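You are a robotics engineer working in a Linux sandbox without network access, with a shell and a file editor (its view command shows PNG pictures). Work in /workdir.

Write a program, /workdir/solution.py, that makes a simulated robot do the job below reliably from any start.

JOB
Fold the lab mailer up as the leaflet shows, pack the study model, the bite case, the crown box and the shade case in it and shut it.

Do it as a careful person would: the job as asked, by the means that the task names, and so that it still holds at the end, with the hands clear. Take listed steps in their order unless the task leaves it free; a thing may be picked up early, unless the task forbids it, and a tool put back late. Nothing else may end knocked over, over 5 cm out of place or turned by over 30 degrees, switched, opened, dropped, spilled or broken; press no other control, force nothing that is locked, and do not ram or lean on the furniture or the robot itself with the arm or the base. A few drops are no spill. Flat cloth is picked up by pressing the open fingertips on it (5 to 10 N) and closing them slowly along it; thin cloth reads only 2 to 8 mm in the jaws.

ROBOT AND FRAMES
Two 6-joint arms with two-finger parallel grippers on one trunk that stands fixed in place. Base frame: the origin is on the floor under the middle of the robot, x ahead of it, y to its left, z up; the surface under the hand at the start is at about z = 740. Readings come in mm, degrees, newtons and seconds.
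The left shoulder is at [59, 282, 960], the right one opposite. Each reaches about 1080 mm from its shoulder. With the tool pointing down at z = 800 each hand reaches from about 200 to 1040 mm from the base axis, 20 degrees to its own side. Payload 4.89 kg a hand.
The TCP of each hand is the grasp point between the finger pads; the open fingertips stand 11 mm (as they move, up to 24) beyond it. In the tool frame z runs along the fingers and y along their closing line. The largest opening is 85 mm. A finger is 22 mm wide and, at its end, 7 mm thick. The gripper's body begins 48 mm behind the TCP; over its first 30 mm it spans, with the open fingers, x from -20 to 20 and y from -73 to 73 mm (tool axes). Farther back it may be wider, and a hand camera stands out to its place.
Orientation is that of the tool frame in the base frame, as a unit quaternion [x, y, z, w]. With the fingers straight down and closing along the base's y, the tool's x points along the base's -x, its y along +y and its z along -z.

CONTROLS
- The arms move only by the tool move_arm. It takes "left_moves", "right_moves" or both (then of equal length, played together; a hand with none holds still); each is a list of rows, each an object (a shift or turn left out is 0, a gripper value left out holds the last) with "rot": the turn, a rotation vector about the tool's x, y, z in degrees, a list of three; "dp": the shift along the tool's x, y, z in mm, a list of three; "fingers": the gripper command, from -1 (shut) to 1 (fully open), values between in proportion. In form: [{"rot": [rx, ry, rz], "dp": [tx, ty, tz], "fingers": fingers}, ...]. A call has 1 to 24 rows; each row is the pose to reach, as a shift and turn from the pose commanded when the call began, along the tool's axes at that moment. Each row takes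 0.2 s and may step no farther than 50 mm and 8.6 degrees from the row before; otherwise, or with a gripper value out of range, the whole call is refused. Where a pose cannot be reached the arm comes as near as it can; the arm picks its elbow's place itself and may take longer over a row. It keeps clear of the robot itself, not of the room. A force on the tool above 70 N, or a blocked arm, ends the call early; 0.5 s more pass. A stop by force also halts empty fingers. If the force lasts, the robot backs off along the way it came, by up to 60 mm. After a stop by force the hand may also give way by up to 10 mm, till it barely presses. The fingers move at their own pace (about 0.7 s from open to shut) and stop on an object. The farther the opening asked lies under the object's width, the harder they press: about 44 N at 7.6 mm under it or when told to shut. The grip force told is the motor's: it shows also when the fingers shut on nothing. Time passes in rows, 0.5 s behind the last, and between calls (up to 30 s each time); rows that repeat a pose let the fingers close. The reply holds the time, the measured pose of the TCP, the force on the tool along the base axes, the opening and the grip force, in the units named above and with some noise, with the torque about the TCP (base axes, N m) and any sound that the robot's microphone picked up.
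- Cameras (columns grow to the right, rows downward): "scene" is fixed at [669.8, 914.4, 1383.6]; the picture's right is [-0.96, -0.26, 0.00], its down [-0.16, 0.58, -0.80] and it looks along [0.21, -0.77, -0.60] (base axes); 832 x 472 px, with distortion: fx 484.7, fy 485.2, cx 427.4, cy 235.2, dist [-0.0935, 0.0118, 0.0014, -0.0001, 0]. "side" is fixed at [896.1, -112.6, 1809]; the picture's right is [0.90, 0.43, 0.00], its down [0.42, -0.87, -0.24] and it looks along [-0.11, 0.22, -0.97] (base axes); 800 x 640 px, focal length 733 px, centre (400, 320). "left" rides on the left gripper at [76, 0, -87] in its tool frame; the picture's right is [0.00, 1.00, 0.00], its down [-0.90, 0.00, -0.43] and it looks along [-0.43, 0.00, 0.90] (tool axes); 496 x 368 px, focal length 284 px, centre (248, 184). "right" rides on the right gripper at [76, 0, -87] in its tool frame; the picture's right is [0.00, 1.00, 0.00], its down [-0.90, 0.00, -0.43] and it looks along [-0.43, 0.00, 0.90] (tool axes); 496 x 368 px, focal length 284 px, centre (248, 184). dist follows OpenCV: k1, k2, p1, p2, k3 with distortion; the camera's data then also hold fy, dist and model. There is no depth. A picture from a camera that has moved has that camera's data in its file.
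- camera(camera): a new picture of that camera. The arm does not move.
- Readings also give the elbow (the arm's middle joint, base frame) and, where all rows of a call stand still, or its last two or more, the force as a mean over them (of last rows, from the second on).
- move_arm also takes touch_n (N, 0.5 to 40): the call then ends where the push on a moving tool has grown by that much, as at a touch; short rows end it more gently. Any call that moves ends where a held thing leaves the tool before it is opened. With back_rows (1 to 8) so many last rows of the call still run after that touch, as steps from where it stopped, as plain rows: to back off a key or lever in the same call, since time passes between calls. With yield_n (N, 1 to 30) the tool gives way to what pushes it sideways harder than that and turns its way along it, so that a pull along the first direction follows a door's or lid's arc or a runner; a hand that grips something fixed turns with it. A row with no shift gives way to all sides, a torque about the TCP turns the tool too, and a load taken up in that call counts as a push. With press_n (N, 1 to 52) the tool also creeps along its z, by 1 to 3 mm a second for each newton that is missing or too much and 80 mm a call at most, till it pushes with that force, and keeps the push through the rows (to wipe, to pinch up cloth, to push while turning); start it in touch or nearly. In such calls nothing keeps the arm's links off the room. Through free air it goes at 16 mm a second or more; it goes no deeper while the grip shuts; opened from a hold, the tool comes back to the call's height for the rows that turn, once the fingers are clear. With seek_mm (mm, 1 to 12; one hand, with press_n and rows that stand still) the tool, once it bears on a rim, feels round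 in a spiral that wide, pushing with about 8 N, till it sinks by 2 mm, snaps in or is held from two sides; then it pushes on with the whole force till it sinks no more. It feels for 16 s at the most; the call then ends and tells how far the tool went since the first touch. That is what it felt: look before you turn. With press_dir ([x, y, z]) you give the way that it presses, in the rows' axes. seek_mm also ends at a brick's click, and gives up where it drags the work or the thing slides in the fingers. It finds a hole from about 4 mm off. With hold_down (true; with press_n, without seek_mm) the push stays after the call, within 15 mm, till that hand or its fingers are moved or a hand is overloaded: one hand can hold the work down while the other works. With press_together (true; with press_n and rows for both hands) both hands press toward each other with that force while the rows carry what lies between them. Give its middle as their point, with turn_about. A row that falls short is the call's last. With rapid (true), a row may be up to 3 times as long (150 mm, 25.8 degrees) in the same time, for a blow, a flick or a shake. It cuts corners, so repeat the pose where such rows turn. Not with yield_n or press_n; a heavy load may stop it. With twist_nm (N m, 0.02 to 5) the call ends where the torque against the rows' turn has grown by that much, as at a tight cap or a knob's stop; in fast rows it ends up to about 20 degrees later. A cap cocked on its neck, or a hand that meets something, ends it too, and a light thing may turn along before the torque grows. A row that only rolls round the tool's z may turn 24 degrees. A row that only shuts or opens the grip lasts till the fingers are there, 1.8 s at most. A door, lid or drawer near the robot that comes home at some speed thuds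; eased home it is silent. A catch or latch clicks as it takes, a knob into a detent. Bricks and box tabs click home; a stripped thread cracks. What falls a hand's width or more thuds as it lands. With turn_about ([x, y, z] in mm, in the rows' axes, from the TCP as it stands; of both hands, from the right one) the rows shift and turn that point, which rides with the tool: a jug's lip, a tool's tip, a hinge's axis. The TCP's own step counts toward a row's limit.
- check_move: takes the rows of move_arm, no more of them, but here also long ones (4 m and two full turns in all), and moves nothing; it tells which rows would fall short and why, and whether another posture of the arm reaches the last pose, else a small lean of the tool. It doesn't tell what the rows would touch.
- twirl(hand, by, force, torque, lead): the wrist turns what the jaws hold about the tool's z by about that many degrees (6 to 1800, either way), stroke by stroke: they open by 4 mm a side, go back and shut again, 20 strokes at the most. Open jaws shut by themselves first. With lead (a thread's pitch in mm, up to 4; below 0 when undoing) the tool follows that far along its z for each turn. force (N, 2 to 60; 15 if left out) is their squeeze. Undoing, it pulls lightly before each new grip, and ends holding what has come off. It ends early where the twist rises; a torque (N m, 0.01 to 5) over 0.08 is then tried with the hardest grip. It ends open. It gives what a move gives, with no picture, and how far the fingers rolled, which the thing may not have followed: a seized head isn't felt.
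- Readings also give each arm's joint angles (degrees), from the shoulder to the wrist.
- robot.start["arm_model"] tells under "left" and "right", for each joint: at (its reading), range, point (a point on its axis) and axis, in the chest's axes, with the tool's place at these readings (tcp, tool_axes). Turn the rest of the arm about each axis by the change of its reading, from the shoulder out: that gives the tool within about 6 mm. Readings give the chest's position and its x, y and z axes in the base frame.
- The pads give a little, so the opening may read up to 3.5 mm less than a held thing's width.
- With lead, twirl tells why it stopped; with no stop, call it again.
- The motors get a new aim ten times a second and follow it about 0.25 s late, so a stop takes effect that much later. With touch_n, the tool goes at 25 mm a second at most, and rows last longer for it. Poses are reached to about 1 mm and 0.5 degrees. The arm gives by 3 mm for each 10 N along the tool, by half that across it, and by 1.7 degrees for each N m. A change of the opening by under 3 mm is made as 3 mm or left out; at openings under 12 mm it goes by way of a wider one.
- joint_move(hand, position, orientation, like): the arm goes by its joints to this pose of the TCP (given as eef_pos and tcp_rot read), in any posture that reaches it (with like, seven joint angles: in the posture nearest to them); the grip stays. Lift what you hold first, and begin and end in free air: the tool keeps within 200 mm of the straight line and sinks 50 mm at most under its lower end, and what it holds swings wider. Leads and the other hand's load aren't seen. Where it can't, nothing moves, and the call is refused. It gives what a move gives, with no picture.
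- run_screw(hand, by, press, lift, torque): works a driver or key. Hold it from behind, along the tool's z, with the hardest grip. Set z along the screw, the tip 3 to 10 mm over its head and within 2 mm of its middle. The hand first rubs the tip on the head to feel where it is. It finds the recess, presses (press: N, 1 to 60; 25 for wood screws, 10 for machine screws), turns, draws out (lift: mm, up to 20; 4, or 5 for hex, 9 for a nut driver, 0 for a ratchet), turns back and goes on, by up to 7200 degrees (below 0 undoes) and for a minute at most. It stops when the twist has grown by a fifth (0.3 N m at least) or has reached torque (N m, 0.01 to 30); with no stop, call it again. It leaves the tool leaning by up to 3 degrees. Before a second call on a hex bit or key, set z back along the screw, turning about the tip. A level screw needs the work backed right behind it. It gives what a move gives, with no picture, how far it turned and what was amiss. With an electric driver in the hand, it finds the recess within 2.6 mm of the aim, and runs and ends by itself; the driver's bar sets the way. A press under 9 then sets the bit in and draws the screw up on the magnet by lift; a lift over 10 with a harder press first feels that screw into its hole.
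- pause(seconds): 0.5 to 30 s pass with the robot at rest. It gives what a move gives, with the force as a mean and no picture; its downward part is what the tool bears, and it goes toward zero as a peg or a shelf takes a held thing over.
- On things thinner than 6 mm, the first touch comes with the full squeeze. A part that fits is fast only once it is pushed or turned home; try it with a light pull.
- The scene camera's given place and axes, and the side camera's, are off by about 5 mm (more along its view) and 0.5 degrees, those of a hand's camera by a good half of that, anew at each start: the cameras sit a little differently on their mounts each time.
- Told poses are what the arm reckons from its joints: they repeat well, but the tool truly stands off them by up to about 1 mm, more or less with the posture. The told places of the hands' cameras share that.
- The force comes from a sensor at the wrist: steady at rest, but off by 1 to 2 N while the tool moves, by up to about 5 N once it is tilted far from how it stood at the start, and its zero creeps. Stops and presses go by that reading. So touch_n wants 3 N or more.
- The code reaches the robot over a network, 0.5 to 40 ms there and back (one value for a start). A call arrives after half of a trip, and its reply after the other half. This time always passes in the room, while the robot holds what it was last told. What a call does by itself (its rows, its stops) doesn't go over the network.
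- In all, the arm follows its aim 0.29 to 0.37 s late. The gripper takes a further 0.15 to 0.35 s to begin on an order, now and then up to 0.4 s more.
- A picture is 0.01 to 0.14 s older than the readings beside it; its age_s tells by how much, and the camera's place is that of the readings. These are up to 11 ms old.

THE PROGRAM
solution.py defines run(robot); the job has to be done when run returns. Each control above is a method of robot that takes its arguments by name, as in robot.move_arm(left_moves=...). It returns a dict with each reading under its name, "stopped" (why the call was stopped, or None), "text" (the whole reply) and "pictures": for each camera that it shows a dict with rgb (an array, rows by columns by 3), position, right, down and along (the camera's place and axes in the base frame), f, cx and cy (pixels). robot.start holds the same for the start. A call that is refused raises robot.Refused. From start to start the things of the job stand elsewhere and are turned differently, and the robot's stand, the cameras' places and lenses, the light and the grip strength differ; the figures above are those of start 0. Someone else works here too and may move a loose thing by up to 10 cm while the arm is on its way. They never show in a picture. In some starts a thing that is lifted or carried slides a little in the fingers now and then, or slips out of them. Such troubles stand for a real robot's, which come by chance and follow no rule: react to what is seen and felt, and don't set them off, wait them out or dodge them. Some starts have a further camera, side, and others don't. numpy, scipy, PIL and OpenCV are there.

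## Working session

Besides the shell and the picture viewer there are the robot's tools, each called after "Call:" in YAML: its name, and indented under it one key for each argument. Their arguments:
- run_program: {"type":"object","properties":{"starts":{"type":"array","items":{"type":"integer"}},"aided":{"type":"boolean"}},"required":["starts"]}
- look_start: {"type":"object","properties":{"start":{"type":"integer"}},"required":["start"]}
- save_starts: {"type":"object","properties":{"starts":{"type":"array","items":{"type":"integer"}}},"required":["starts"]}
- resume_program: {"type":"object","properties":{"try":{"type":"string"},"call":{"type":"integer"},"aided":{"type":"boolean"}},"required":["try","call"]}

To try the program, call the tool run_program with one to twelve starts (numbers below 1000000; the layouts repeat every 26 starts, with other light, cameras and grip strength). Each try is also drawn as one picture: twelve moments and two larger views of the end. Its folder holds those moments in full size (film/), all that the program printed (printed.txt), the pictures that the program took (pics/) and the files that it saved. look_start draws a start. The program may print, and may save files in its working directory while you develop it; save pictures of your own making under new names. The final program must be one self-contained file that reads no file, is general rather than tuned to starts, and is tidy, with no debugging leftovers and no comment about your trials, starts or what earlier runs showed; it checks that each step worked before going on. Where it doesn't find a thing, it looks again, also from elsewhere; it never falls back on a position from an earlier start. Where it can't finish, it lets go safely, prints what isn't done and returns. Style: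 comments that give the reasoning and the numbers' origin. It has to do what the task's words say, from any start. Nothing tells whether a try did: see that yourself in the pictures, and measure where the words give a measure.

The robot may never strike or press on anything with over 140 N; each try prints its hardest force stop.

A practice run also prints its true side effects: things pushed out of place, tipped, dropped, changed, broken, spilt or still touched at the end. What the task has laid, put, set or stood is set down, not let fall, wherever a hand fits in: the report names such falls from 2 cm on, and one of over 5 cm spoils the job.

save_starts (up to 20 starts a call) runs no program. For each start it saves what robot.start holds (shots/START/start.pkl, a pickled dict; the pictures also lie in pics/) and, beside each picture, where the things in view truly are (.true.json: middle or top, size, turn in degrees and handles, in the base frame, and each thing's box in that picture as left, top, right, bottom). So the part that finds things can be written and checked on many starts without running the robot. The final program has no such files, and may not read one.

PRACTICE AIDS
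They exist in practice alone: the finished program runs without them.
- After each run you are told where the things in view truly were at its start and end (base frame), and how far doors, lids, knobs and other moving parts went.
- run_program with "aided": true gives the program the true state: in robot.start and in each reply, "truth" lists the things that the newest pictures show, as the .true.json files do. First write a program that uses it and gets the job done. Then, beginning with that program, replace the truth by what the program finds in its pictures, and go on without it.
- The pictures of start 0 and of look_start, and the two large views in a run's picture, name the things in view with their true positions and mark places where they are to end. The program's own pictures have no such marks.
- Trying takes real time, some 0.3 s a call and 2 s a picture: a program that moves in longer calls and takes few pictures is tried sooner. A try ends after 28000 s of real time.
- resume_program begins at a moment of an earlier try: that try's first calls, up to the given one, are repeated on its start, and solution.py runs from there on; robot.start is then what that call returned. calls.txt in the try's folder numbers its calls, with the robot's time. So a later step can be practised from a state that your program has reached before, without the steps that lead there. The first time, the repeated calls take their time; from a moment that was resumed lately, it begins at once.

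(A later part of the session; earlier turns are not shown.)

Call:
run_program:
  starts: [169,170,171,172,173,174,175,176,177,178,179,180]

```text
start 169: the program ran to its end; ended at 640 s after 320 calls; force stops 0; side effects: bite case was let fall 3 cm into its place; picture: runs/059_start169/film.png
truly, at the start (base frame, mm): lab mailer middle [779.0, 148.0, 741.0], turned -132.0 degrees; study model middle [909.0, -206.0, 759.0], turned 130.0 degrees; lab mailer inside top [782.0, 146.0, 743.0], turned -132.0 degrees; bite case middle [854.0, -140.0, 758.0], turned 130.0 degrees; crown box middle [850.0, -259.0, 756.0], turned 130.0 degrees; shade case middle [796.0, -189.0, 755.0], turned 130.0 degrees; lab mailer front wall middle [714.0, 206.0, 741.0], turned to 0.0 degrees (shut 90.0, open 0.0); lab mailer right front ear middle [635.0, 116.0, 741.0], turned to -0.0 degrees (shut 90.0, open 0.0); yellow job tray middle [856.0, -196.0, 745.0], turned 130.0 degrees; lab mailer left front ear middle [795.0, 295.0, 741.0], turned to -0.0 degrees (shut 90.0, open 0.0); lab mailer right outer wall middle [693.0, 52.0, 741.0], turned to -0.0 degrees (shut 90.0, open 0.0); lab mailer right wall top middle [670.0, 27.0, 741.0], turned to -0.0 degrees (shut 90.0, open 0.0); lab mailer left outer wall middle [865.0, 244.0, 741.0], turned to -0.0 degrees (shut 90.0, open 0.0); lab mailer right inner wall middle [648.0, 2.0, 741.0], turned to 0.0 degrees (shut 90.0, open 0.0); lab mailer left wall top middle [888.0, 270.0, 741.0], turned to 0.0 degrees (shut 90.0, open 0.0); lab mailer back wall middle [844.0, 90.0, 741.0], turned to -0.0 degrees (shut 90.0, open 0.0)
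truly, at the end (base frame, mm): lab mailer middle [712.0, 175.0, 741.0], turned -90.0 degrees; study model middle [732.0, 211.0, 756.0], turned 92.0 degrees; lab mailer inside top [716.0, 175.0, 743.0], turned -90.0 degrees; bite case middle [761.0, -76.0, 752.0], turned 107.0 degrees; crown box middle [850.0, -259.0, 756.0], turned 130.0 degrees; shade case middle [796.0, -189.0, 755.0], turned 130.0 degrees; lab mailer left lid wing middle [768.0, 285.0, 858.0], turned to 0.0 degrees (shut 90.0, open 0.0); lab mailer right lid wing middle [769.0, 66.0, 858.0], turned to 0.0 degrees (shut 90.0, open 0.0); lab mailer left wall top middle [711.0, 270.0, 803.0], turned to 86.5 degrees (shut 90.0, open 0.0); lab mailer right wall top middle [712.0, 80.0, 803.0], turned to 85.4 degrees (shut 90.0, open 0.0); lab mailer left front ear middle [680.0, 270.0, 771.0], turned to 89.5 degrees (shut 90.0, open 0.0); lab mailer right front ear middle [680.0, 80.0, 771.0], turned to 89.5 degrees (shut 90.0, open 0.0); lab mailer left outer wall middle [711.0, 274.0, 772.0], turned to 89.5 degrees (shut 90.0, open 0.0); lab mailer right outer wall middle [712.0, 77.0, 772.0], turned to 89.6 degrees (shut 90.0, open 0.0); lab mailer left inner wall middle [711.0, 267.0, 773.0], turned to 92.9 degrees (shut 90.0, open 0.0); lab mailer right inner wall middle [712.0, 84.0, 773.0], turned to 93.9 degrees (shut 90.0, open 0.0)
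truly, parts that move: lab mailer front wall turns from 90 (shut) to 0 (open) degrees: 0 at the start, -1 to 139.8 on the way, 90 at the end; lab mailer right front ear turns from 90 (shut) to 0 (open) degrees: -0 at the start, -10.2 to 160.3 on the way, 89.5 at the end; lab mailer left front ear turns from 90 (shut) to 0 (open) degrees: -0 at the start, -10.2 to 159.5 on the way, 89.5 at the end; lab mailer right outer wall turns from 90 (shut) to 0 (open) degrees: -0 at the start, -0 to 90.5 on the way, 89.6 at the end; lab mailer right wall top turns from 90 (shut) to 0 (open) degrees: -0 at the start, -0 to 99.2 on the way, 85.4 at the end; lab mailer left outer wall turns from 90 (shut) to 0 (open) degrees: -0 at the start, -0 to 91.4 on the way, 89.5 at the end; lab mailer right inner wall turns from 90 (shut) to 0 (open) degrees: 0 at the start, 0 to 108 on the way, 93.9 at the end; lab mailer left wall top turns from 90 (shut) to 0 (open) degrees: 0 at the start, 0 to 91.4 on the way, 86.5 at the end
Looking again: the arm stopped in row 7 (right hand): the held thing left the tool; the commanded pose is now the measured one.
Giving up: the bite case is nowhere to be seen. Not done: pack the bite case; pack the crown box; pack the shade case; fold the lid's wings and tuck flap; shut the lid.

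start 170: the program ran to its end; ended at 882 s after 464 calls; force stops 0; side effects: none; picture: runs/059_start170/film.png
truly, at the start (base frame, mm): lab mailer middle [780.0, 317.0, 741.0], turned -119.0 degrees; study model middle [846.0, -51.0, 759.0], turned -176.0 degrees; lab mailer inside top [783.0, 315.0, 743.0], turned -119.0 degrees; bite case middle [760.0, -55.0, 758.0], turned -176.0 degrees; crown box middle [853.0, -129.0, 756.0], turned -176.0 degrees; shade case middle [765.0, -131.0, 755.0], turned -176.0 degrees; lab mailer right front ear middle [647.0, 253.0, 741.0], turned to -0.0 degrees (shut 90.0, open 0.0); lab mailer front wall middle [704.0, 358.0, 741.0], turned to 0.0 degrees (shut 90.0, open 0.0); lab mailer right outer wall middle [717.0, 204.0, 741.0], turned to -0.0 degrees (shut 90.0, open 0.0); lab mailer right wall top middle [701.0, 174.0, 741.0], turned to 0.0 degrees (shut 90.0, open 0.0); lab mailer right inner wall middle [685.0, 145.0, 741.0], turned to 0.0 degrees (shut 90.0, open 0.0); lab mailer left front ear middle [762.0, 463.0, 741.0], turned to -0.0 degrees (shut 90.0, open 0.0); yellow job tray middle [806.0, -86.0, 745.0], turned -176.0 degrees; lab mailer right back ear middle [797.0, 170.0, 741.0], turned to 0.0 degrees (shut 90.0, open 0.0); lab mailer left outer wall middle [842.0, 430.0, 741.0], turned to -0.0 degrees (shut 90.0, open 0.0); lab mailer back wall middle [856.0, 275.0, 741.0], turned to -0.0 degrees (shut 90.0, open 0.0)
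truly, at the end (base frame, mm): lab mailer middle [668.0, 175.0, 741.0], turned -90.0 degrees; study model middle [688.0, 212.0, 756.0], turned 92.0 degrees; lab mailer inside top [672.0, 175.0, 743.0], turned -90.0 degrees; bite case middle [693.0, 137.0, 755.0], turned 90.0 degrees; crown box middle [647.0, 135.0, 753.0], turned -180.0 degrees; shade case middle [642.0, 205.0, 752.0], turned 91.0 degrees; lab mailer left wall top middle [668.0, 270.0, 803.0], turned to 82.0 degrees (shut 90.0, open 0.0); lab mailer right wall top middle [669.0, 80.0, 803.0], turned to 82.8 degrees (shut 90.0, open 0.0); lab mailer right front ear middle [637.0, 79.0, 771.0], turned to 89.5 degrees (shut 90.0, open 0.0); lab mailer left front ear middle [636.0, 270.0, 771.0], turned to 89.5 degrees (shut 90.0, open 0.0); lab mailer left outer wall middle [668.0, 273.0, 772.0], turned to 89.6 degrees (shut 90.0, open 0.0); lab mailer right outer wall middle [669.0, 76.0, 772.0], turned to 89.6 degrees (shut 90.0, open 0.0); lab mailer left inner wall middle [668.0, 266.0, 773.0], turned to 97.3 degrees (shut 90.0, open 0.0); lab mailer right inner wall middle [669.0, 83.0, 773.0], turned to 96.5 degrees (shut 90.0, open 0.0); lab mailer left lid wing middle [668.0, 257.0, 778.0], turned to 102.0 degrees (shut 90.0, open 0.0); lab mailer right lid wing middle [670.0, 93.0, 778.0], turned to 103.3 degrees (shut 90.0, open 0.0)
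truly, parts that move: lab mailer right front ear turns from 90 (shut) to 0 (open) degrees: -0 at the start, -9.4 to 158.5 on the way, 89.5 at the end; lab mailer front wall turns from 90 (shut) to 0 (open) degrees: 0 at the start, -1.2 to 139.4 on the way, 89.2 at the end; lab mailer right outer wall turns from 90 (shut) to 0 (open) degrees: -0 at the start, -0 to 90.4 on the way, 89.6 at the end; lab mailer right wall top turns from 90 (shut) to 0 (open) degrees: 0 at the start, 0 to 98.7 on the way, 82.8 at the end; lab mailer right inner wall turns from 90 (shut) to 0 (open) degrees: 0 at the start, 0 to 108 on the way, 96.5 at the end; lab mailer left front ear turns from 90 (shut) to 0 (open) degrees: -0 at the start, -9.4 to 160.6 on the way, 89.5 at the end; lab mailer right back ear turns from 90 (shut) to 0 (open) degrees: 0 at the start, -0.8 to 163.5 on the way, 89.5 at the end; lab mailer left outer wall turns from 90 (shut) to 0 (open) degrees: -0 at the start, -0 to 91.3 on the way, 89.6 at the end
Looking again: the arm stopped in row 16 (right hand): the held thing left the tool; the commanded pose is now the measured one.
The mailer is folded, packed and shut.

start 171: the program ran to its end; ended at 778 s after 383 calls; force stops 0; side effects: none; picture: runs/059_start171/film.png
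truly, at the start (base frame, mm): lab mailer middle [860.0, 131.0, 741.0], turned 45.0 degrees; study model middle [946.0, -236.0, 759.0], turned 122.0 degrees; lab mailer inside top [858.0, 134.0, 743.0], turned 45.0 degrees; bite case middle [902.0, -162.0, 758.0], turned 122.0 degrees; crown box middle [880.0, -279.0, 756.0], turned 122.0 degrees; shade case middle [837.0, -202.0, 755.0], turned 122.0 degrees; lab mailer tuck flap middle [680.0, 311.0, 741.0], turned to -0.0 degrees (shut 90.0, open 0.0); lab mailer left lid wing middle [660.0, 176.0, 741.0], turned to 0.0 degrees (shut 90.0, open 0.0); lab mailer lid middle [738.0, 253.0, 741.0], turned to -0.0 degrees (shut 90.0, open 0.0); lab mailer back wall middle [799.0, 193.0, 741.0], turned to -0.0 degrees (shut 90.0, open 0.0); lab mailer left back ear middle [715.0, 107.0, 741.0], turned to 0.0 degrees (shut 90.0, open 0.0); lab mailer right lid wing middle [815.0, 331.0, 741.0], turned to 0.0 degrees (shut 90.0, open 0.0); lab mailer right back ear middle [884.0, 277.0, 741.0], turned to 0.0 degrees (shut 90.0, open 0.0); lab mailer left outer wall middle [769.0, 40.0, 741.0], turned to -0.0 degrees (shut 90.0, open 0.0); lab mailer left wall top middle [745.0, 16.0, 741.0], turned to 0.0 degrees (shut 90.0, open 0.0); lab mailer left inner wall middle [722.0, -8.0, 741.0], turned to 0.0 degrees (shut 90.0, open 0.0)
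truly, at the end (base frame, mm): lab mailer middle [716.0, 176.0, 741.0], turned -90.0 degrees; study model middle [739.0, 212.0, 756.0], turned 92.0 degrees; lab mailer inside top [720.0, 176.0, 743.0], turned -90.0 degrees; bite case middle [743.0, 138.0, 755.0], turned 89.0 degrees; crown box middle [695.0, 136.0, 753.0], turned 89.0 degrees; shade case middle [691.0, 207.0, 752.0], turned 90.0 degrees; lab mailer left wall top middle [716.0, 271.0, 802.0], turned to 91.0 degrees (shut 90.0, open 0.0); lab mailer right wall top middle [715.0, 81.0, 803.0], turned to 90.4 degrees (shut 90.0, open 0.0); lab mailer left front ear middle [685.0, 272.0, 771.0], turned to 89.5 degrees (shut 90.0, open 0.0); lab mailer right front ear middle [683.0, 81.0, 771.0], turned to 89.5 degrees (shut 90.0, open 0.0); lab mailer left outer wall middle [717.0, 275.0, 772.0], turned to 89.6 degrees (shut 90.0, open 0.0); lab mailer right outer wall middle [715.0, 78.0, 772.0], turned to 89.5 degrees (shut 90.0, open 0.0); lab mailer left inner wall middle [716.0, 268.0, 772.0], turned to 88.4 degrees (shut 90.0, open 0.0); lab mailer left lid wing middle [717.0, 258.0, 778.0], turned to 102.4 degrees (shut 90.0, open 0.0); lab mailer right inner wall middle [715.0, 85.0, 772.0], turned to 88.9 degrees (shut 90.0, open 0.0); lab mailer right lid wing middle [716.0, 94.0, 778.0], turned to 103.3 degrees (shut 90.0, open 0.0)
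truly, parts that move: lab mailer tuck flap turns from 90 (shut) to 0 (open) degrees: -0 at the start, -0 to 115.4 on the way, 88.4 at the end; lab mailer left lid wing turns from 90 (shut) to 0 (open) degrees: 0 at the start, 0 to 172 on the way, 102.4 at the end; lab mailer lid turns from 90 (shut) to 0 (open) degrees: -0 at the start, -6.8 to 91.2 on the way, 91.2 at the end; lab mailer back wall turns from 90 (shut) to 0 (open) degrees: -0 at the start, -0.2 to 141.7 on the way, 91.1 at the end; lab mailer left back ear turns from 90 (shut) to 0 (open) degrees: 0 at the start, -14.3 to 163.2 on the way, 89.5 at the end; lab mailer right lid wing turns from 90 (shut) to 0 (open) degrees: 0 at the start, 0 to 172 on the way, 103.3 at the end; lab mailer right back ear turns from 90 (shut) to 0 (open) degrees: 0 at the start, -0.9 to 161.9 on the way, 89.5 at the end; lab mailer left outer wall turns from 90 (shut) to 0 (open) degrees: -0 at the start, -0.2 to 91.2 on the way, 89.6 at the end
The mailer is folded, packed and shut.

start 172: the program ran to its end; ended at 740 s after 370 calls; force stops 0; side effects: none; picture: runs/059_start172/film.png
truly, at the start (base frame, mm): lab mailer middle [738.0, 270.0, 741.0], turned -144.0 degrees; study model middle [760.0, -88.0, 759.0], turned -172.0 degrees; lab mailer inside top [740.0, 267.0, 743.0], turned -144.0 degrees; bite case middle [675.0, -100.0, 758.0], turned -172.0 degrees; crown box middle [773.0, -166.0, 756.0], turned -172.0 degrees; shade case middle [685.0, -175.0, 755.0], turned -172.0 degrees; lab mailer right front ear middle [591.0, 268.0, 741.0], turned to -0.0 degrees (shut 90.0, open 0.0); lab mailer right outer wall middle [634.0, 193.0, 741.0], turned to -0.0 degrees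 (shut 90.0, open 0.0); lab mailer right wall top middle [607.0, 173.0, 741.0], turned to 0.0 degrees (shut 90.0, open 0.0); lab mailer right inner wall middle [580.0, 154.0, 741.0], turned to 0.0 degrees (shut 90.0, open 0.0); lab mailer front wall middle [687.0, 340.0, 741.0], turned to 0.0 degrees (shut 90.0, open 0.0); yellow job tray middle [723.0, -127.0, 745.0], turned -172.0 degrees; lab mailer right back ear middle [692.0, 130.0, 741.0], turned to 0.0 degrees (shut 90.0, open 0.0); lab mailer back wall middle [790.0, 200.0, 741.0], turned to -0.0 degrees (shut 90.0, open 0.0); lab mailer right lid wing middle [753.0, 66.0, 741.0], turned to 0.0 degrees (shut 90.0, open 0.0); lab mailer left front ear middle [784.0, 410.0, 741.0], turned to -0.0 degrees (shut 90.0, open 0.0)
truly, at the end (base frame, mm): lab mailer middle [665.0, 176.0, 741.0], turned -89.0 degrees; study model middle [683.0, 213.0, 756.0], turned 92.0 degrees; lab mailer inside top [669.0, 176.0, 743.0], turned -89.0 degrees; bite case middle [691.0, 140.0, 755.0], turned 92.0 degrees; crown box middle [641.0, 139.0, 753.0], turned -177.0 degrees; shade case middle [636.0, 207.0, 752.0], turned 92.0 degrees; lab mailer left wall top middle [664.0, 271.0, 803.0], turned to 89.8 degrees (shut 90.0, open 0.0); lab mailer right wall top middle [666.0, 81.0, 802.0], turned to 92.5 degrees (shut 90.0, open 0.0); lab mailer left front ear middle [632.0, 271.0, 771.0], turned to 89.5 degrees (shut 90.0, open 0.0); lab mailer right front ear middle [634.0, 81.0, 771.0], turned to 89.5 degrees (shut 90.0, open 0.0); lab mailer left outer wall middle [664.0, 275.0, 772.0], turned to 89.5 degrees (shut 90.0, open 0.0); lab mailer right outer wall middle [666.0, 78.0, 772.0], turned to 89.6 degrees (shut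 90.0, open 0.0); lab mailer left inner wall middle [664.0, 267.0, 773.0], turned to 89.5 degrees (shut 90.0, open 0.0); lab mailer left lid wing middle [665.0, 260.0, 778.0], turned to 99.0 degrees (shut 90.0, open 0.0); lab mailer right inner wall middle [666.0, 85.0, 772.0], turned to 86.8 degrees (shut 90.0, open 0.0); lab mailer right lid wing middle [667.0, 94.0, 778.0], turned to 103.3 degrees (shut 90.0, open 0.0)
truly, parts that move: lab mailer right front ear turns from 90 (shut) to 0 (open) degrees: -0 at the start, -9.5 to 161.2 on the way, 89.5 at the end; lab mailer right outer wall turns from 90 (shut) to 0 (open) degrees: -0 at the start, -0 to 90.5 on the way, 89.6 at the end; lab mailer right wall top turns from 90 (shut) to 0 (open) degrees: 0 at the start, 0 to 99.4 on the way, 92.5 at the end; lab mailer right inner wall turns from 90 (shut) to 0 (open) degrees: 0 at the start, 0 to 107 on the way, 86.8 at the end; lab mailer front wall turns from 90 (shut) to 0 (open) degrees: 0 at the start, -1 to 139.4 on the way, 89.2 at the end; lab mailer right back ear turns from 90 (shut) to 0 (open) degrees: 0 at the start, -6.1 to 161.6 on the way, 89.5 at the end; lab mailer back wall turns from 90 (shut) to 0 (open) degrees: -0 at the start, -0.2 to 142.4 on the way, 91.2 at the end; lab mailer right lid wing turns from 90 (shut) to 0 (open) degrees: 0 at the start, 0 to 172 on the way, 103.3 at the end
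The mailer is folded, packed and shut.

start 173: the program ran to its end; ended at 784 s after 395 calls; force stops 0; side effects: none; picture: runs/059_start173/film.png
truly, at the start (base frame, mm): lab mailer middle [754.0, 88.0, 741.0], turned -76.0 degrees; study model middle [766.0, -345.0, 759.0], turned -2.0 degrees; lab mailer inside top [758.0, 89.0, 743.0], turned -76.0 degrees; bite case middle [852.0, -349.0, 758.0], turned -2.0 degrees; crown box middle [767.0, -266.0, 756.0], turned -2.0 degrees; shade case middle [854.0, -273.0, 755.0], turned -2.0 degrees; yellow job tray middle [809.0, -313.0, 745.0], turned -2.0 degrees; lab mailer left front ear middle [642.0, 183.0, 741.0], turned to -0.0 degrees (shut 90.0, open 0.0); lab mailer front wall middle [670.0, 67.0, 741.0], turned to 0.0 degrees (shut 90.0, open 0.0); lab mailer left outer wall middle [722.0, 213.0, 741.0], turned to -0.0 degrees (shut 90.0, open 0.0); lab mailer left wall top middle [714.0, 246.0, 741.0], turned to 0.0 degrees (shut 90.0, open 0.0); lab mailer right front ear middle [701.0, -49.0, 741.0], turned to -0.0 degrees (shut 90.0, open 0.0); lab mailer left inner wall middle [706.0, 278.0, 741.0], turned to 0.0 degrees (shut 90.0, open 0.0); lab mailer right outer wall middle [787.0, -36.0, 741.0], turned to -0.0 degrees (shut 90.0, open 0.0); lab mailer left back ear middle [808.0, 226.0, 741.0], turned to 0.0 degrees (shut 90.0, open 0.0); lab mailer back wall middle [839.0, 110.0, 741.0], turned to -0.0 degrees (shut 90.0, open 0.0)
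truly, at the end (base frame, mm): lab mailer middle [665.0, 175.0, 741.0], turned -90.0 degrees; study model middle [685.0, 211.0, 756.0], turned -91.0 degrees; lab mailer inside top [669.0, 175.0, 743.0], turned -90.0 degrees; bite case middle [688.0, 138.0, 755.0], turned -89.0 degrees; crown box middle [643.0, 137.0, 753.0], turned 1.0 degrees; shade case middle [633.0, 205.0, 752.0], turned -90.0 degrees; lab mailer right wall top middle [666.0, 80.0, 803.0], turned to 87.6 degrees (shut 90.0, open 0.0); lab mailer left wall top middle [665.0, 270.0, 803.0], turned to 86.3 degrees (shut 90.0, open 0.0); lab mailer right front ear middle [634.0, 80.0, 771.0], turned to 89.5 degrees (shut 90.0, open 0.0); lab mailer left front ear middle [633.0, 270.0, 771.0], turned to 89.5 degrees (shut 90.0, open 0.0); lab mailer right outer wall middle [666.0, 76.0, 772.0], turned to 89.5 degrees (shut 90.0, open 0.0); lab mailer left outer wall middle [665.0, 273.0, 772.0], turned to 89.6 degrees (shut 90.0, open 0.0); lab mailer right inner wall middle [666.0, 83.0, 773.0], turned to 91.7 degrees (shut 90.0, open 0.0); lab mailer left inner wall middle [665.0, 266.0, 773.0], turned to 93.0 degrees (shut 90.0, open 0.0); lab mailer right lid wing middle [666.0, 93.0, 779.0], turned to 103.3 degrees (shut 90.0, open 0.0); lab mailer left lid wing middle [665.0, 258.0, 778.0], turned to 99.0 degrees (shut 90.0, open 0.0)
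truly, parts that move: lab mailer left front ear turns from 90 (shut) to 0 (open) degrees: -0 at the start, -11.1 to 159.7 on the way, 89.5 at the end; lab mailer front wall turns from 90 (shut) to 0 (open) degrees: 0 at the start, -1 to 140.2 on the way, 89.2 at the end; lab mailer left outer wall turns from 90 (shut) to 0 (open) degrees: -0 at the start, -0 to 91 on the way, 89.6 at the end; lab mailer left wall top turns from 90 (shut) to 0 (open) degrees: 0 at the start, 0 to 92.8 on the way, 86.3 at the end; lab mailer right front ear turns from 90 (shut) to 0 (open) degrees: -0 at the start, -11.1 to 161.6 on the way, 89.5 at the end; lab mailer left inner wall turns from 90 (shut) to 0 (open) degrees: 0 at the start, 0 to 109.6 on the way, 93 at the end; lab mailer right outer wall turns from 90 (shut) to 0 (open) degrees: -0 at the start, -0 to 90.5 on the way, 89.5 at the end; lab mailer left back ear turns from 90 (shut) to 0 (open) degrees: 0 at the start, -13 to 160.2 on the way, 89.5 at the end
Looking again: the bite case may have been moved.
Looking again: the shade case may have been moved.
The mailer is folded, packed and shut.

start 174: the program ran to its end; ended at 774 s after 403 calls; force stops 0; side effects: none; picture: runs/059_start174/film.png
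truly, at the start (base frame, mm): lab mailer middle [761.0, 223.0, 741.0], turned -64.0 degrees; study model middle [729.0, -111.0, 759.0], turned -14.0 degrees; lab mailer inside top [764.0, 225.0, 743.0], turned -64.0 degrees; bite case middle [812.0, -133.0, 758.0], turned -14.0 degrees; crown box middle [746.0, -34.0, 756.0], turned -14.0 degrees; shade case middle [830.0, -59.0, 755.0], turned -14.0 degrees; lab mailer left front ear middle [631.0, 293.0, 741.0], turned to -0.0 degrees (shut 90.0, open 0.0); lab mailer left outer wall middle [704.0, 339.0, 741.0], turned to -0.0 degrees (shut 90.0, open 0.0); lab mailer left wall top middle [689.0, 370.0, 741.0], turned to 0.0 degrees (shut 90.0, open 0.0); lab mailer left inner wall middle [675.0, 399.0, 741.0], turned to 0.0 degrees (shut 90.0, open 0.0); lab mailer front wall middle [683.0, 185.0, 741.0], turned to 0.0 degrees (shut 90.0, open 0.0); lab mailer left back ear middle [785.0, 369.0, 741.0], turned to 0.0 degrees (shut 90.0, open 0.0); lab mailer back wall middle [839.0, 262.0, 741.0], turned to -0.0 degrees (shut 90.0, open 0.0); lab mailer right front ear middle [737.0, 78.0, 741.0], turned to -0.0 degrees (shut 90.0, open 0.0); lab mailer left lid wing middle [868.0, 398.0, 741.0], turned to 0.0 degrees (shut 90.0, open 0.0); lab mailer right outer wall middle [818.0, 107.0, 741.0], turned to -0.0 degrees (shut 90.0, open 0.0)
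truly, at the end (base frame, mm): lab mailer middle [666.0, 175.0, 741.0], turned -90.0 degrees; study model middle [686.0, 214.0, 756.0], turned -91.0 degrees; lab mailer inside top [670.0, 175.0, 743.0], turned -90.0 degrees; bite case middle [690.0, 137.0, 755.0], turned -90.0 degrees; crown box middle [645.0, 137.0, 753.0], turned 0.0 degrees; shade case middle [637.0, 207.0, 752.0], turned -90.0 degrees; lab mailer right wall top middle [667.0, 80.0, 803.0], turned to 89.1 degrees (shut 90.0, open 0.0); lab mailer left wall top middle [666.0, 270.0, 802.0], turned to 91.5 degrees (shut 90.0, open 0.0); lab mailer right front ear middle [635.0, 80.0, 771.0], turned to 89.5 degrees (shut 90.0, open 0.0); lab mailer left front ear middle [634.0, 270.0, 771.0], turned to 89.5 degrees (shut 90.0, open 0.0); lab mailer right outer wall middle [667.0, 76.0, 772.0], turned to 89.5 degrees (shut 90.0, open 0.0); lab mailer left outer wall middle [666.0, 273.0, 772.0], turned to 89.6 degrees (shut 90.0, open 0.0); lab mailer right inner wall middle [667.0, 83.0, 773.0], turned to 90.2 degrees (shut 90.0, open 0.0); lab mailer right lid wing middle [668.0, 93.0, 778.0], turned to 103.3 degrees (shut 90.0, open 0.0); lab mailer left inner wall middle [666.0, 266.0, 772.0], turned to 87.8 degrees (shut 90.0, open 0.0); lab mailer left lid wing middle [667.0, 257.0, 778.0], turned to 102.3 degrees (shut 90.0, open 0.0)
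truly, parts that move: lab mailer left front ear turns from 90 (shut) to 0 (open) degrees: -0 at the start, -11.8 to 161.1 on the way, 89.5 at the end; lab mailer left outer wall turns from 90 (shut) to 0 (open) degrees: -0 at the start, -0 to 90.9 on the way, 89.6 at the end; lab mailer left wall top turns from 90 (shut) to 0 (open) degrees: 0 at the start, 0 to 95.9 on the way, 91.5 at the end; lab mailer left inner wall turns from 90 (shut) to 0 (open) degrees: 0 at the start, 0 to 109.3 on the way, 87.8 at the end; lab mailer front wall turns from 90 (shut) to 0 (open) degrees: 0 at the start, -1.2 to 140.5 on the way, 89.3 at the end; lab mailer left back ear turns from 90 (shut) to 0 (open) degrees: 0 at the start, -14.6 to 161.2 on the way, 89.5 at the end; lab mailer back wall turns from 90 (shut) to 0 (open) degrees: -0 at the start, -0.3 to 141.9 on the way, 91.1 at the end; lab mailer right front ear turns from 90 (shut) to 0 (open) degrees: -0 at the start, -11.8 to 159.1 on the way, 89.5 at the end
The mailer is folded, packed and shut.

start 175: the program ran to its end; ended at 748 s after 382 calls; force stops 0; side effects: none; picture: runs/059_start175/film.png
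truly, at the start (base frame, mm): lab mailer middle [810.0, 95.0, 741.0], turned 17.0 degrees; study model middle [788.0, -230.0, 759.0], turned 145.0 degrees; lab mailer inside top [809.0, 99.0, 743.0], turned 17.0 degrees; bite case middle [718.0, -180.0, 758.0], turned 145.0 degrees; crown box middle [744.0, -296.0, 756.0], turned 145.0 degrees; shade case middle [674.0, -242.0, 755.0], turned 145.0 degrees; lab mailer left lid wing middle [654.0, 228.0, 741.0], turned to 0.0 degrees (shut 90.0, open 0.0); lab mailer left back ear middle [670.0, 141.0, 741.0], turned to 0.0 degrees (shut 90.0, open 0.0); lab mailer lid middle [758.0, 260.0, 741.0], turned to -0.0 degrees (shut 90.0, open 0.0); lab mailer back wall middle [784.0, 179.0, 741.0], turned to -0.0 degrees (shut 90.0, open 0.0); lab mailer left outer wall middle [687.0, 57.0, 741.0], turned to -0.0 degrees (shut 90.0, open 0.0); lab mailer left wall top middle [655.0, 47.0, 741.0], turned to 0.0 degrees (shut 90.0, open 0.0); lab mailer tuck flap middle [734.0, 338.0, 741.0], turned to -0.0 degrees (shut 90.0, open 0.0); lab mailer left inner wall middle [623.0, 37.0, 741.0], turned to 0.0 degrees (shut 90.0, open 0.0); yellow job tray middle [734.0, -233.0, 745.0], turned 145.0 degrees; lab mailer right lid wing middle [863.0, 293.0, 741.0], turned to 0.0 degrees (shut 90.0, open 0.0)
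truly, at the end (base frame, mm): lab mailer middle [666.0, 175.0, 741.0], turned -89.0 degrees; study model middle [685.0, 211.0, 756.0], turned 93.0 degrees; lab mailer inside top [670.0, 175.0, 743.0], turned -89.0 degrees; bite case middle [693.0, 139.0, 755.0], turned 91.0 degrees; crown box middle [647.0, 136.0, 753.0], turned 91.0 degrees; shade case middle [639.0, 206.0, 752.0], turned 92.0 degrees; lab mailer left wall top middle [664.0, 270.0, 803.0], turned to 86.3 degrees (shut 90.0, open 0.0); lab mailer right wall top middle [668.0, 80.0, 803.0], turned to 82.9 degrees (shut 90.0, open 0.0); lab mailer right front ear middle [636.0, 79.0, 771.0], turned to 89.5 degrees (shut 90.0, open 0.0); lab mailer left front ear middle [633.0, 270.0, 771.0], turned to 89.5 degrees (shut 90.0, open 0.0); lab mailer left outer wall middle [664.0, 273.0, 772.0], turned to 89.6 degrees (shut 90.0, open 0.0); lab mailer right outer wall middle [668.0, 76.0, 772.0], turned to 89.6 degrees (shut 90.0, open 0.0); lab mailer right inner wall middle [668.0, 84.0, 773.0], turned to 96.3 degrees (shut 90.0, open 0.0); lab mailer left inner wall middle [665.0, 266.0, 773.0], turned to 93.0 degrees (shut 90.0, open 0.0); lab mailer left lid wing middle [665.0, 259.0, 778.0], turned to 98.9 degrees (shut 90.0, open 0.0); lab mailer right lid wing middle [668.0, 93.0, 779.0], turned to 103.3 degrees (shut 90.0, open 0.0)
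truly, parts that move: lab mailer left lid wing turns from 90 (shut) to 0 (open) degrees: 0 at the start, 0 to 172 on the way, 98.9 at the end; lab mailer left back ear turns from 90 (shut) to 0 (open) degrees: 0 at the start, -13 to 163.6 on the way, 89.5 at the end; lab mailer lid turns from 90 (shut) to 0 (open) degrees: -0 at the start, -5.4 to 90.9 on the way, 90.9 at the end; lab mailer back wall turns from 90 (shut) to 0 (open) degrees: -0 at the start, -0.3 to 141.1 on the way, 91.1 at the end; lab mailer left outer wall turns from 90 (shut) to 0 (open) degrees: -0 at the start, -0.3 to 90.9 on the way, 89.6 at the end; lab mailer left wall top turns from 90 (shut) to 0 (open) degrees: 0 at the start, -0.1 to 97.2 on the way, 86.3 at the end; lab mailer tuck flap turns from 90 (shut) to 0 (open) degrees: -0 at the start, -0 to 115.5 on the way, 88.7 at the end; lab mailer left inner wall turns from 90 (shut) to 0 (open) degrees: 0 at the start, 0 to 109.9 on the way, 93 at the end
The mailer is folded, packed and shut.

start 176: the program ran to its end; ended at 707 s after 368 calls; force stops 0; side effects: none; picture: runs/059_start176/film.png
truly, at the start (base frame, mm): lab mailer middle [733.0, 200.0, 741.0], turned -85.0 degrees; study model middle [750.0, -116.0, 759.0], turned -178.0 degrees; lab mailer inside top [737.0, 201.0, 743.0], turned -85.0 degrees; bite case middle [664.0, -118.0, 758.0], turned -178.0 degrees; crown box middle [754.0, -195.0, 756.0], turned -178.0 degrees; shade case middle [666.0, -194.0, 755.0], turned -178.0 degrees; yellow job tray middle [709.0, -151.0, 745.0], turned -178.0 degrees; lab mailer left front ear middle [637.0, 312.0, 741.0], turned to -0.0 degrees (shut 90.0, open 0.0); lab mailer left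 outer wall middle [721.0, 329.0, 741.0], turned to -0.0 degrees (shut 90.0, open 0.0); lab mailer front wall middle [646.0, 193.0, 741.0], turned to 0.0 degrees (shut 90.0, open 0.0); lab mailer left wall top middle [718.0, 363.0, 741.0], turned to 0.0 degrees (shut 90.0, open 0.0); lab mailer left inner wall middle [715.0, 396.0, 741.0], turned to 0.0 degrees (shut 90.0, open 0.0); lab mailer left back ear middle [807.0, 327.0, 741.0], turned to 0.0 degrees (shut 90.0, open 0.0); lab mailer back wall middle [819.0, 208.0, 741.0], turned to -0.0 degrees (shut 90.0, open 0.0); lab mailer right front ear middle [658.0, 73.0, 741.0], turned to -0.0 degrees (shut 90.0, open 0.0); lab mailer right outer wall middle [744.0, 72.0, 741.0], turned to -0.0 degrees (shut 90.0, open 0.0)
truly, at the end (base frame, mm): lab mailer middle [665.0, 175.0, 741.0], turned -89.0 degrees; study model middle [683.0, 211.0, 756.0], turned 92.0 degrees; lab mailer inside top [669.0, 175.0, 743.0], turned -89.0 degrees; bite case middle [689.0, 137.0, 755.0], turned 91.0 degrees; crown box middle [645.0, 137.0, 753.0], turned -179.0 degrees; shade case middle [638.0, 206.0, 752.0], turned 91.0 degrees; lab mailer left wall top middle [664.0, 271.0, 803.0], turned to 82.6 degrees (shut 90.0, open 0.0); lab mailer right wall top middle [666.0, 80.0, 803.0], turned to 82.9 degrees (shut 90.0, open 0.0); lab mailer left front ear middle [632.0, 270.0, 771.0], turned to 89.5 degrees (shut 90.0, open 0.0); lab mailer right front ear middle [634.0, 80.0, 771.0], turned to 89.5 degrees (shut 90.0, open 0.0); lab mailer left outer wall middle [664.0, 274.0, 772.0], turned to 89.6 degrees (shut 90.0, open 0.0); lab mailer right outer wall middle [666.0, 77.0, 772.0], turned to 89.6 degrees (shut 90.0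, open 0.0); lab mailer left inner wall middle [664.0, 267.0, 773.0], turned to 96.7 degrees (shut 90.0, open 0.0); lab mailer left lid wing middle [664.0, 258.0, 779.0], turned to 102.3 degrees (shut 90.0, open 0.0); lab mailer right inner wall middle [666.0, 84.0, 773.0], turned to 96.4 degrees (shut 90.0, open 0.0); lab mailer right lid wing middle [666.0, 93.0, 779.0], turned to 103.3 degrees (shut 90.0, open 0.0)
truly, parts that move: lab mailer left front ear turns from 90 (shut) to 0 (open) degrees: -0 at the start, -8.3 to 160.6 on the way, 89.5 at the end; lab mailer left outer wall turns from 90 (shut) to 0 (open) degrees: -0 at the start, -0 to 91.1 on the way, 89.6 at the end; lab mailer front wall turns from 90 (shut) to 0 (open) degrees: 0 at the start, -1.2 to 138.9 on the way, 89.3 at the end; lab mailer left wall top turns from 90 (shut) to 0 (open) degrees: 0 at the start, 0 to 94.5 on the way, 82.6 at the end; lab mailer left inner wall turns from 90 (shut) to 0 (open) degrees: 0 at the start, 0 to 109.8 on the way, 96.7 at the end; lab mailer left back ear turns from 90 (shut) to 0 (open) degrees: 0 at the start, -14.9 to 162.4 on the way, 89.5 at the end; lab mailer back wall turns from 90 (shut) to 0 (open) degrees: -0 at the start, -0.3 to 142 on the way, 91.1 at the end; lab mailer right front ear turns from 90 (shut) to 0 (open) degrees: -0 at the start, -8.3 to 160.2 on the way, 89.5 at the end
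The mailer is folded, packed and shut.

start 177: the program ran to its end; ended at 768 s after 382 calls; force stops 0; side effects: none; picture: runs/059_start177/film.png
truly, at the start (base frame, mm): lab mailer middle [861.0, 190.0, 741.0], turned 54.0 degrees; study model middle [921.0, -205.0, 759.0], turned -157.0 degrees; lab mailer inside top [858.0, 192.0, 743.0], turned 54.0 degrees; bite case middle [841.0, -237.0, 758.0], turned -157.0 degrees; crown box middle [953.0, -277.0, 756.0], turned -157.0 degrees; shade case middle [871.0, -307.0, 755.0], turned -157.0 degrees; lab mailer tuck flap middle [656.0, 340.0, 741.0], turned to -0.0 degrees (shut 90.0, open 0.0); lab mailer left lid wing middle [657.0, 204.0, 741.0], turned to 0.0 degrees (shut 90.0, open 0.0); lab mailer lid middle [722.0, 292.0, 741.0], turned to -0.0 degrees (shut 90.0, open 0.0); lab mailer left back ear middle [721.0, 144.0, 741.0], turned to 0.0 degrees (shut 90.0, open 0.0); lab mailer back wall middle [791.0, 241.0, 741.0], turned to -0.0 degrees (shut 90.0, open 0.0); lab mailer right lid wing middle [786.0, 380.0, 741.0], turned to 0.0 degrees (shut 90.0, open 0.0); lab mailer left outer wall middle [785.0, 86.0, 741.0], turned to -0.0 degrees (shut 90.0, open 0.0); lab mailer right back ear middle [863.0, 337.0, 741.0], turned to 0.0 degrees (shut 90.0, open 0.0); lab mailer left wall top middle [764.0, 58.0, 741.0], turned to 0.0 degrees (shut 90.0, open 0.0); lab mailer left inner wall middle [745.0, 32.0, 741.0], turned to 0.0 degrees (shut 90.0, open 0.0)
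truly, at the end (base frame, mm): lab mailer middle [713.0, 176.0, 741.0], turned -90.0 degrees; study model middle [733.0, 212.0, 756.0], turned -92.0 degrees; lab mailer inside top [717.0, 176.0, 743.0], turned -90.0 degrees; bite case middle [737.0, 139.0, 755.0], turned -90.0 degrees; crown box middle [689.0, 138.0, 753.0], turned 180.0 degrees; shade case middle [683.0, 208.0, 752.0], turned -90.0 degrees; lab mailer right wall top middle [713.0, 81.0, 802.0], turned to 92.6 degrees (shut 90.0, open 0.0); lab mailer left wall top middle [712.0, 272.0, 803.0], turned to 86.1 degrees (shut 90.0, open 0.0); lab mailer right front ear middle [681.0, 81.0, 771.0], turned to 89.6 degrees (shut 90.0, open 0.0); lab mailer left front ear middle [681.0, 271.0, 771.0], turned to 89.5 degrees (shut 90.0, open 0.0); lab mailer right outer wall middle [713.0, 78.0, 772.0], turned to 89.6 degrees (shut 90.0, open 0.0); lab mailer left outer wall middle [712.0, 275.0, 772.0], turned to 89.6 degrees (shut 90.0, open 0.0); lab mailer right lid wing middle [714.0, 95.0, 779.0], turned to 103.3 degrees (shut 90.0, open 0.0); lab mailer right inner wall middle [713.0, 85.0, 772.0], turned to 86.7 degrees (shut 90.0, open 0.0); lab mailer left lid wing middle [713.0, 260.0, 779.0], turned to 98.9 degrees (shut 90.0, open 0.0); lab mailer left inner wall middle [712.0, 268.0, 773.0], turned to 93.2 degrees (shut 90.0, open 0.0)
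truly, parts that move: lab mailer tuck flap turns from 90 (shut) to 0 (open) degrees: -0 at the start, -0 to 115.4 on the way, 89 at the end; lab mailer left lid wing turns from 90 (shut) to 0 (open) degrees: 0 at the start, 0 to 172 on the way, 98.9 at the end; lab mailer lid turns from 90 (shut) to 0 (open) degrees: -0 at the start, -5.9 to 90.6 on the way, 90.6 at the end; lab mailer left back ear turns from 90 (shut) to 0 (open) degrees: 0 at the start, -14.2 to 163 on the way, 89.5 at the end; lab mailer back wall turns from 90 (shut) to 0 (open) degrees: -0 at the start, -0.3 to 141.7 on the way, 91.1 at the end; lab mailer right lid wing turns from 90 (shut) to 0 (open) degrees: 0 at the start, 0 to 172 on the way, 103.3 at the end; lab mailer left outer wall turns from 90 (shut) to 0 (open) degrees: -0 at the start, -0.3 to 91.2 on the way, 89.6 at the end; lab mailer right back ear turns from 90 (shut) to 0 (open) degrees: 0 at the start, -0.9 to 161.8 on the way, 89.5 at the end
The mailer is folded, packed and shut.

start 178: the program ran to its end; ended at 780 s after 396 calls; force stops 0; side effects: none; picture: runs/059_start178/film.png
truly, at the start (base frame, mm): lab mailer middle [771.0, 107.0, 741.0], turned -69.0 degrees; study model middle [681.0, -218.0, 759.0], turned -86.0 degrees; lab mailer inside top [775.0, 109.0, 743.0], turned -69.0 degrees; bite case middle [685.0, -303.0, 758.0], turned -86.0 degrees; crown box middle [759.0, -210.0, 756.0], turned -86.0 degrees; shade case middle [761.0, -298.0, 755.0], turned -86.0 degrees; lab mailer left front ear middle [648.0, 188.0, 741.0], turned to -0.0 degrees (shut 90.0, open 0.0); lab mailer front wall middle [690.0, 76.0, 741.0], turned to 0.0 degrees (shut 90.0, open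 0.0); yellow job tray middle [716.0, -257.0, 745.0], turned -86.0 degrees; lab mailer left outer wall middle [725.0, 228.0, 741.0], turned to -0.0 degrees (shut 90.0, open 0.0); lab mailer left wall top middle [713.0, 259.0, 741.0], turned to 0.0 degrees (shut 90.0, open 0.0); lab mailer left inner wall middle [701.0, 290.0, 741.0], turned to 0.0 degrees (shut 90.0, open 0.0); lab mailer right front ear middle [734.0, -35.0, 741.0], turned to -0.0 degrees (shut 90.0, open 0.0); lab mailer left back ear middle [808.0, 250.0, 741.0], turned to 0.0 degrees (shut 90.0, open 0.0); lab mailer back wall middle [853.0, 138.0, 741.0], turned to -0.0 degrees (shut 90.0, open 0.0); lab mailer right outer wall middle [817.0, -13.0, 741.0], turned to -0.0 degrees (shut 90.0, open 0.0)
truly, at the end (base frame, mm): lab mailer middle [668.0, 176.0, 741.0], turned -89.0 degrees; study model middle [688.0, 211.0, 756.0], turned -90.0 degrees; lab mailer inside top [672.0, 176.0, 743.0], turned -89.0 degrees; bite case middle [693.0, 140.0, 755.0], turned -88.0 degrees; crown box middle [648.0, 138.0, 753.0], turned -89.0 degrees; shade case middle [641.0, 206.0, 752.0], turned -88.0 degrees; lab mailer left wall top middle [666.0, 271.0, 803.0], turned to 86.2 degrees (shut 90.0, open 0.0); lab mailer right wall top middle [670.0, 81.0, 803.0], turned to 89.6 degrees (shut 90.0, open 0.0); lab mailer right front ear middle [638.0, 80.0, 771.0], turned to 89.5 degrees (shut 90.0, open 0.0); lab mailer left front ear middle [634.0, 270.0, 771.0], turned to 89.5 degrees (shut 90.0, open 0.0); lab mailer left outer wall middle [666.0, 274.0, 772.0], turned to 89.6 degrees (shut 90.0, open 0.0); lab mailer right outer wall middle [670.0, 77.0, 772.0], turned to 89.6 degrees (shut 90.0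, open 0.0); lab mailer left inner wall middle [666.0, 267.0, 773.0], turned to 93.1 degrees (shut 90.0, open 0.0); lab mailer left lid wing middle [666.0, 258.0, 779.0], turned to 102.2 degrees (shut 90.0, open 0.0); lab mailer right lid wing middle [670.0, 94.0, 779.0], turned to 103.3 degrees (shut 90.0, open 0.0); lab mailer right inner wall middle [670.0, 84.0, 773.0], turned to 89.7 degrees (shut 90.0, open 0.0)
truly, parts that move: lab mailer left front ear turns from 90 (shut) to 0 (open) degrees: -0 at the start, -11.7 to 160.7 on the way, 89.5 at the end; lab mailer front wall turns from 90 (shut) to 0 (open) degrees: 0 at the start, -1.2 to 140.5 on the way, 89.2 at the end; lab mailer left outer wall turns from 90 (shut) to 0 (open) degrees: -0 at the start, -0 to 90.9 on the way, 89.6 at the end; lab mailer left wall top turns from 90 (shut) to 0 (open) degrees: 0 at the start, 0 to 96.8 on the way, 86.2 at the end; lab mailer left inner wall turns from 90 (shut) to 0 (open) degrees: 0 at the start, 0 to 109.4 on the way, 93.1 at the end; lab mailer right front ear turns from 90 (shut) to 0 (open) degrees: -0 at the start, -11.7 to 158.9 on the way, 89.5 at the end; lab mailer left back ear turns from 90 (shut) to 0 (open) degrees: 0 at the start, -13.8 to 162.7 on the way, 89.5 at the end; lab mailer back wall turns from 90 (shut) to 0 (open) degrees: -0 at the start, -0.2 to 141.5 on the way, 91.2 at the end
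Looking again: the bite case may have been moved.
The mailer is folded, packed and shut.

start 179: the program ran to its end; ended at 783 s after 381 calls; force stops 0; side effects: none; picture: runs/059_start179/film.png
truly, at the start (base frame, mm): lab mailer middle [737.0, 18.0, 741.0], turned -109.0 degrees; study model middle [788.0, -324.0, 759.0], turned -22.0 degrees; lab mailer inside top [741.0, 16.0, 743.0], turned -109.0 degrees; bite case middle [868.0, -357.0, 758.0], turned -22.0 degrees; crown box middle [816.0, -250.0, 756.0], turned -22.0 degrees; shade case middle [896.0, -287.0, 755.0], turned -22.0 degrees; lab mailer front wall middle [655.0, 45.0, 741.0], turned to 0.0 degrees (shut 90.0, open 0.0); lab mailer left front ear middle [695.0, 159.0, 741.0], turned to -0.0 degrees (shut 90.0, open 0.0); lab mailer left outer wall middle [779.0, 140.0, 741.0], turned to -0.0 degrees (shut 90.0, open 0.0); lab mailer right front ear middle [618.0, -69.0, 741.0], turned to -0.0 degrees (shut 90.0, open 0.0); lab mailer left wall top middle [790.0, 172.0, 741.0], turned to 0.0 degrees (shut 90.0, open 0.0); yellow job tray middle [840.0, -309.0, 745.0], turned -22.0 degrees; lab mailer right inner wall middle [675.0, -168.0, 741.0], turned to 0.0 degrees (shut 90.0, open 0.0); lab mailer left inner wall middle [800.0, 204.0, 741.0], turned to 0.0 degrees (shut 90.0, open 0.0); lab mailer right outer wall middle [696.0, -105.0, 741.0], turned to -0.0 degrees (shut 90.0, open 0.0); lab mailer right wall top middle [685.0, -137.0, 741.0], turned to 0.0 degrees (shut 90.0, open 0.0)
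truly, at the end (base frame, mm): lab mailer middle [668.0, 174.0, 741.0], turned -89.0 degrees; study model middle [692.0, 211.0, 756.0], turned -90.0 degrees; lab mailer inside top [672.0, 174.0, 743.0], turned -89.0 degrees; bite case middle [697.0, 138.0, 755.0], turned -88.0 degrees; crown box middle [647.0, 138.0, 753.0], turned 1.0 degrees; shade case middle [643.0, 207.0, 752.0], turned -89.0 degrees; lab mailer left wall top middle [665.0, 269.0, 803.0], turned to 89.3 degrees (shut 90.0, open 0.0); lab mailer right wall top middle [670.0, 79.0, 802.0], turned to 93.3 degrees (shut 90.0, open 0.0); lab mailer right front ear middle [638.0, 78.0, 771.0], turned to 89.5 degrees (shut 90.0, open 0.0); lab mailer left front ear middle [634.0, 269.0, 771.0], turned to 89.5 degrees (shut 90.0, open 0.0); lab mailer left outer wall middle [665.0, 273.0, 772.0], turned to 89.5 degrees (shut 90.0, open 0.0); lab mailer right outer wall middle [670.0, 76.0, 772.0], turned to 89.6 degrees (shut 90.0, open 0.0); lab mailer left inner wall middle [666.0, 266.0, 773.0], turned to 90.0 degrees (shut 90.0, open 0.0); lab mailer right inner wall middle [670.0, 83.0, 772.0], turned to 86.0 degrees (shut 90.0, open 0.0); lab mailer left lid wing middle [666.0, 256.0, 778.0], turned to 102.4 degrees (shut 90.0, open 0.0); lab mailer right lid wing middle [670.0, 92.0, 778.0], turned to 103.3 degrees (shut 90.0, open 0.0)
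truly, parts that move: lab mailer front wall turns from 90 (shut) to 0 (open) degrees: 0 at the start, -1.3 to 140.9 on the way, 89.2 at the end; lab mailer left front ear turns from 90 (shut) to 0 (open) degrees: -0 at the start, -12.5 to 158.8 on the way, 89.5 at the end; lab mailer left outer wall turns from 90 (shut) to 0 (open) degrees: -0 at the start, -0 to 91.1 on the way, 89.5 at the end; lab mailer right front ear turns from 90 (shut) to 0 (open) degrees: -0 at the start, -12.5 to 159.3 on the way, 89.5 at the end; lab mailer left wall top turns from 90 (shut) to 0 (open) degrees: 0 at the start, 0 to 94 on the way, 89.3 at the end; lab mailer right inner wall turns from 90 (shut) to 0 (open) degrees: 0 at the start, 0 to 109 on the way, 86 at the end; lab mailer left inner wall turns from 90 (shut) to 0 (open) degrees: 0 at the start, 0 to 110 on the way, 90 at the end; lab mailer right outer wall turns from 90 (shut) to 0 (open) degrees: -0 at the start, -0 to 90.4 on the way, 89.6 at the end
Looking again: the study model may have been moved.
The mailer is folded, packed and shut.

start 180: the program ran to its end; ended at 763 s after 369 calls; force stops 0; side effects: none; picture: runs/059_start180/film.png
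truly, at the start (base frame, mm): lab mailer middle [784.0, 154.0, 741.0], turned -134.0 degrees; study model middle [899.0, -144.0, 759.0], turned -165.0 degrees; lab mailer inside top [787.0, 151.0, 743.0], turned -134.0 degrees; bite case middle [816.0, -166.0, 758.0], turned -165.0 degrees; crown box middle [922.0, -220.0, 756.0], turned -165.0 degrees; shade case middle [836.0, -239.0, 755.0], turned -165.0 degrees; lab mailer right front ear middle [640.0, 127.0, 741.0], turned to -0.0 degrees (shut 90.0, open 0.0); lab mailer front wall middle [722.0, 214.0, 741.0], turned to 0.0 degrees (shut 90.0, open 0.0); lab mailer right outer wall middle [695.0, 61.0, 741.0], turned to -0.0 degrees (shut 90.0, open 0.0); lab mailer right wall top middle [672.0, 36.0, 741.0], turned to -0.0 degrees (shut 90.0, open 0.0); lab mailer right inner wall middle [649.0, 12.0, 741.0], turned to 0.0 degrees (shut 90.0, open 0.0); lab mailer right back ear middle [763.0, 8.0, 741.0], turned to 0.0 degrees (shut 90.0, open 0.0); lab mailer left front ear middle [806.0, 300.0, 741.0], turned to -0.0 degrees (shut 90.0, open 0.0); lab mailer back wall middle [847.0, 94.0, 741.0], turned to -0.0 degrees (shut 90.0, open 0.0); lab mailer left outer wall middle [874.0, 247.0, 741.0], turned to -0.0 degrees (shut 90.0, open 0.0); lab mailer left wall top middle [897.0, 272.0, 741.0], turned to 0.0 degrees (shut 90.0, open 0.0)
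truly, at the end (base frame, mm): lab mailer middle [713.0, 173.0, 742.0], turned -90.0 degrees; study model middle [732.0, 212.0, 756.0], turned 91.0 degrees; lab mailer inside top [717.0, 172.0, 743.0], turned -90.0 degrees; bite case middle [737.0, 137.0, 755.0], turned 91.0 degrees; crown box middle [688.0, 138.0, 753.0], turned 179.0 degrees; shade case middle [685.0, 208.0, 752.0], turned -90.0 degrees; lab mailer right wall top middle [713.0, 77.0, 802.0], turned to 94.9 degrees (shut 90.0, open 0.0); lab mailer left wall top middle [714.0, 268.0, 803.0], turned to 85.4 degrees (shut 90.0, open 0.0); lab mailer right front ear middle [681.0, 78.0, 771.0], turned to 89.5 degrees (shut 90.0, open 0.0); lab mailer left front ear middle [682.0, 268.0, 771.0], turned to 89.5 degrees (shut 90.0, open 0.0); lab mailer right outer wall middle [713.0, 74.0, 772.0], turned to 89.6 degrees (shut 90.0, open 0.0); lab mailer left outer wall middle [714.0, 271.0, 772.0], turned to 89.6 degrees (shut 90.0, open 0.0); lab mailer right inner wall middle [713.0, 81.0, 772.0], turned to 85.4 degrees (shut 90.0, open 0.0); lab mailer right lid wing middle [713.0, 91.0, 779.0], turned to 103.3 degrees (shut 90.0, open 0.0); lab mailer left inner wall middle [714.0, 264.0, 773.0], turned to 93.9 degrees (shut 90.0, open 0.0); lab mailer left lid wing middle [715.0, 255.0, 778.0], turned to 102.5 degrees (shut 90.0, open 0.0)
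truly, parts that move: lab mailer right front ear turns from 90 (shut) to 0 (open) degrees: -0 at the start, -7.5 to 162.6 on the way, 89.5 at the end; lab mailer front wall turns from 90 (shut) to 0 (open) degrees: 0 at the start, -1 to 138.5 on the way, 89.2 at the end; lab mailer right outer wall turns from 90 (shut) to 0 (open) degrees: -0 at the start, -0 to 90.5 on the way, 89.6 at the end; lab mailer right wall top turns from 90 (shut) to 0 (open) degrees: -0 at the start, -0 to 99.2 on the way, 94.9 at the end; lab mailer right inner wall turns from 90 (shut) to 0 (open) degrees: 0 at the start, 0 to 108 on the way, 85.4 at the end; lab mailer right back ear turns from 90 (shut) to 0 (open) degrees: 0 at the start, -1 to 161.8 on the way, 89.5 at the end; lab mailer left front ear turns from 90 (shut) to 0 (open) degrees: -0 at the start, -7.5 to 161.2 on the way, 89.5 at the end; lab mailer back wall turns from 90 (shut) to 0 (open) degrees: -0 at the start, -0.2 to 141.6 on the way, 91.1 at the end
The mailer is folded, packed and shut.
```

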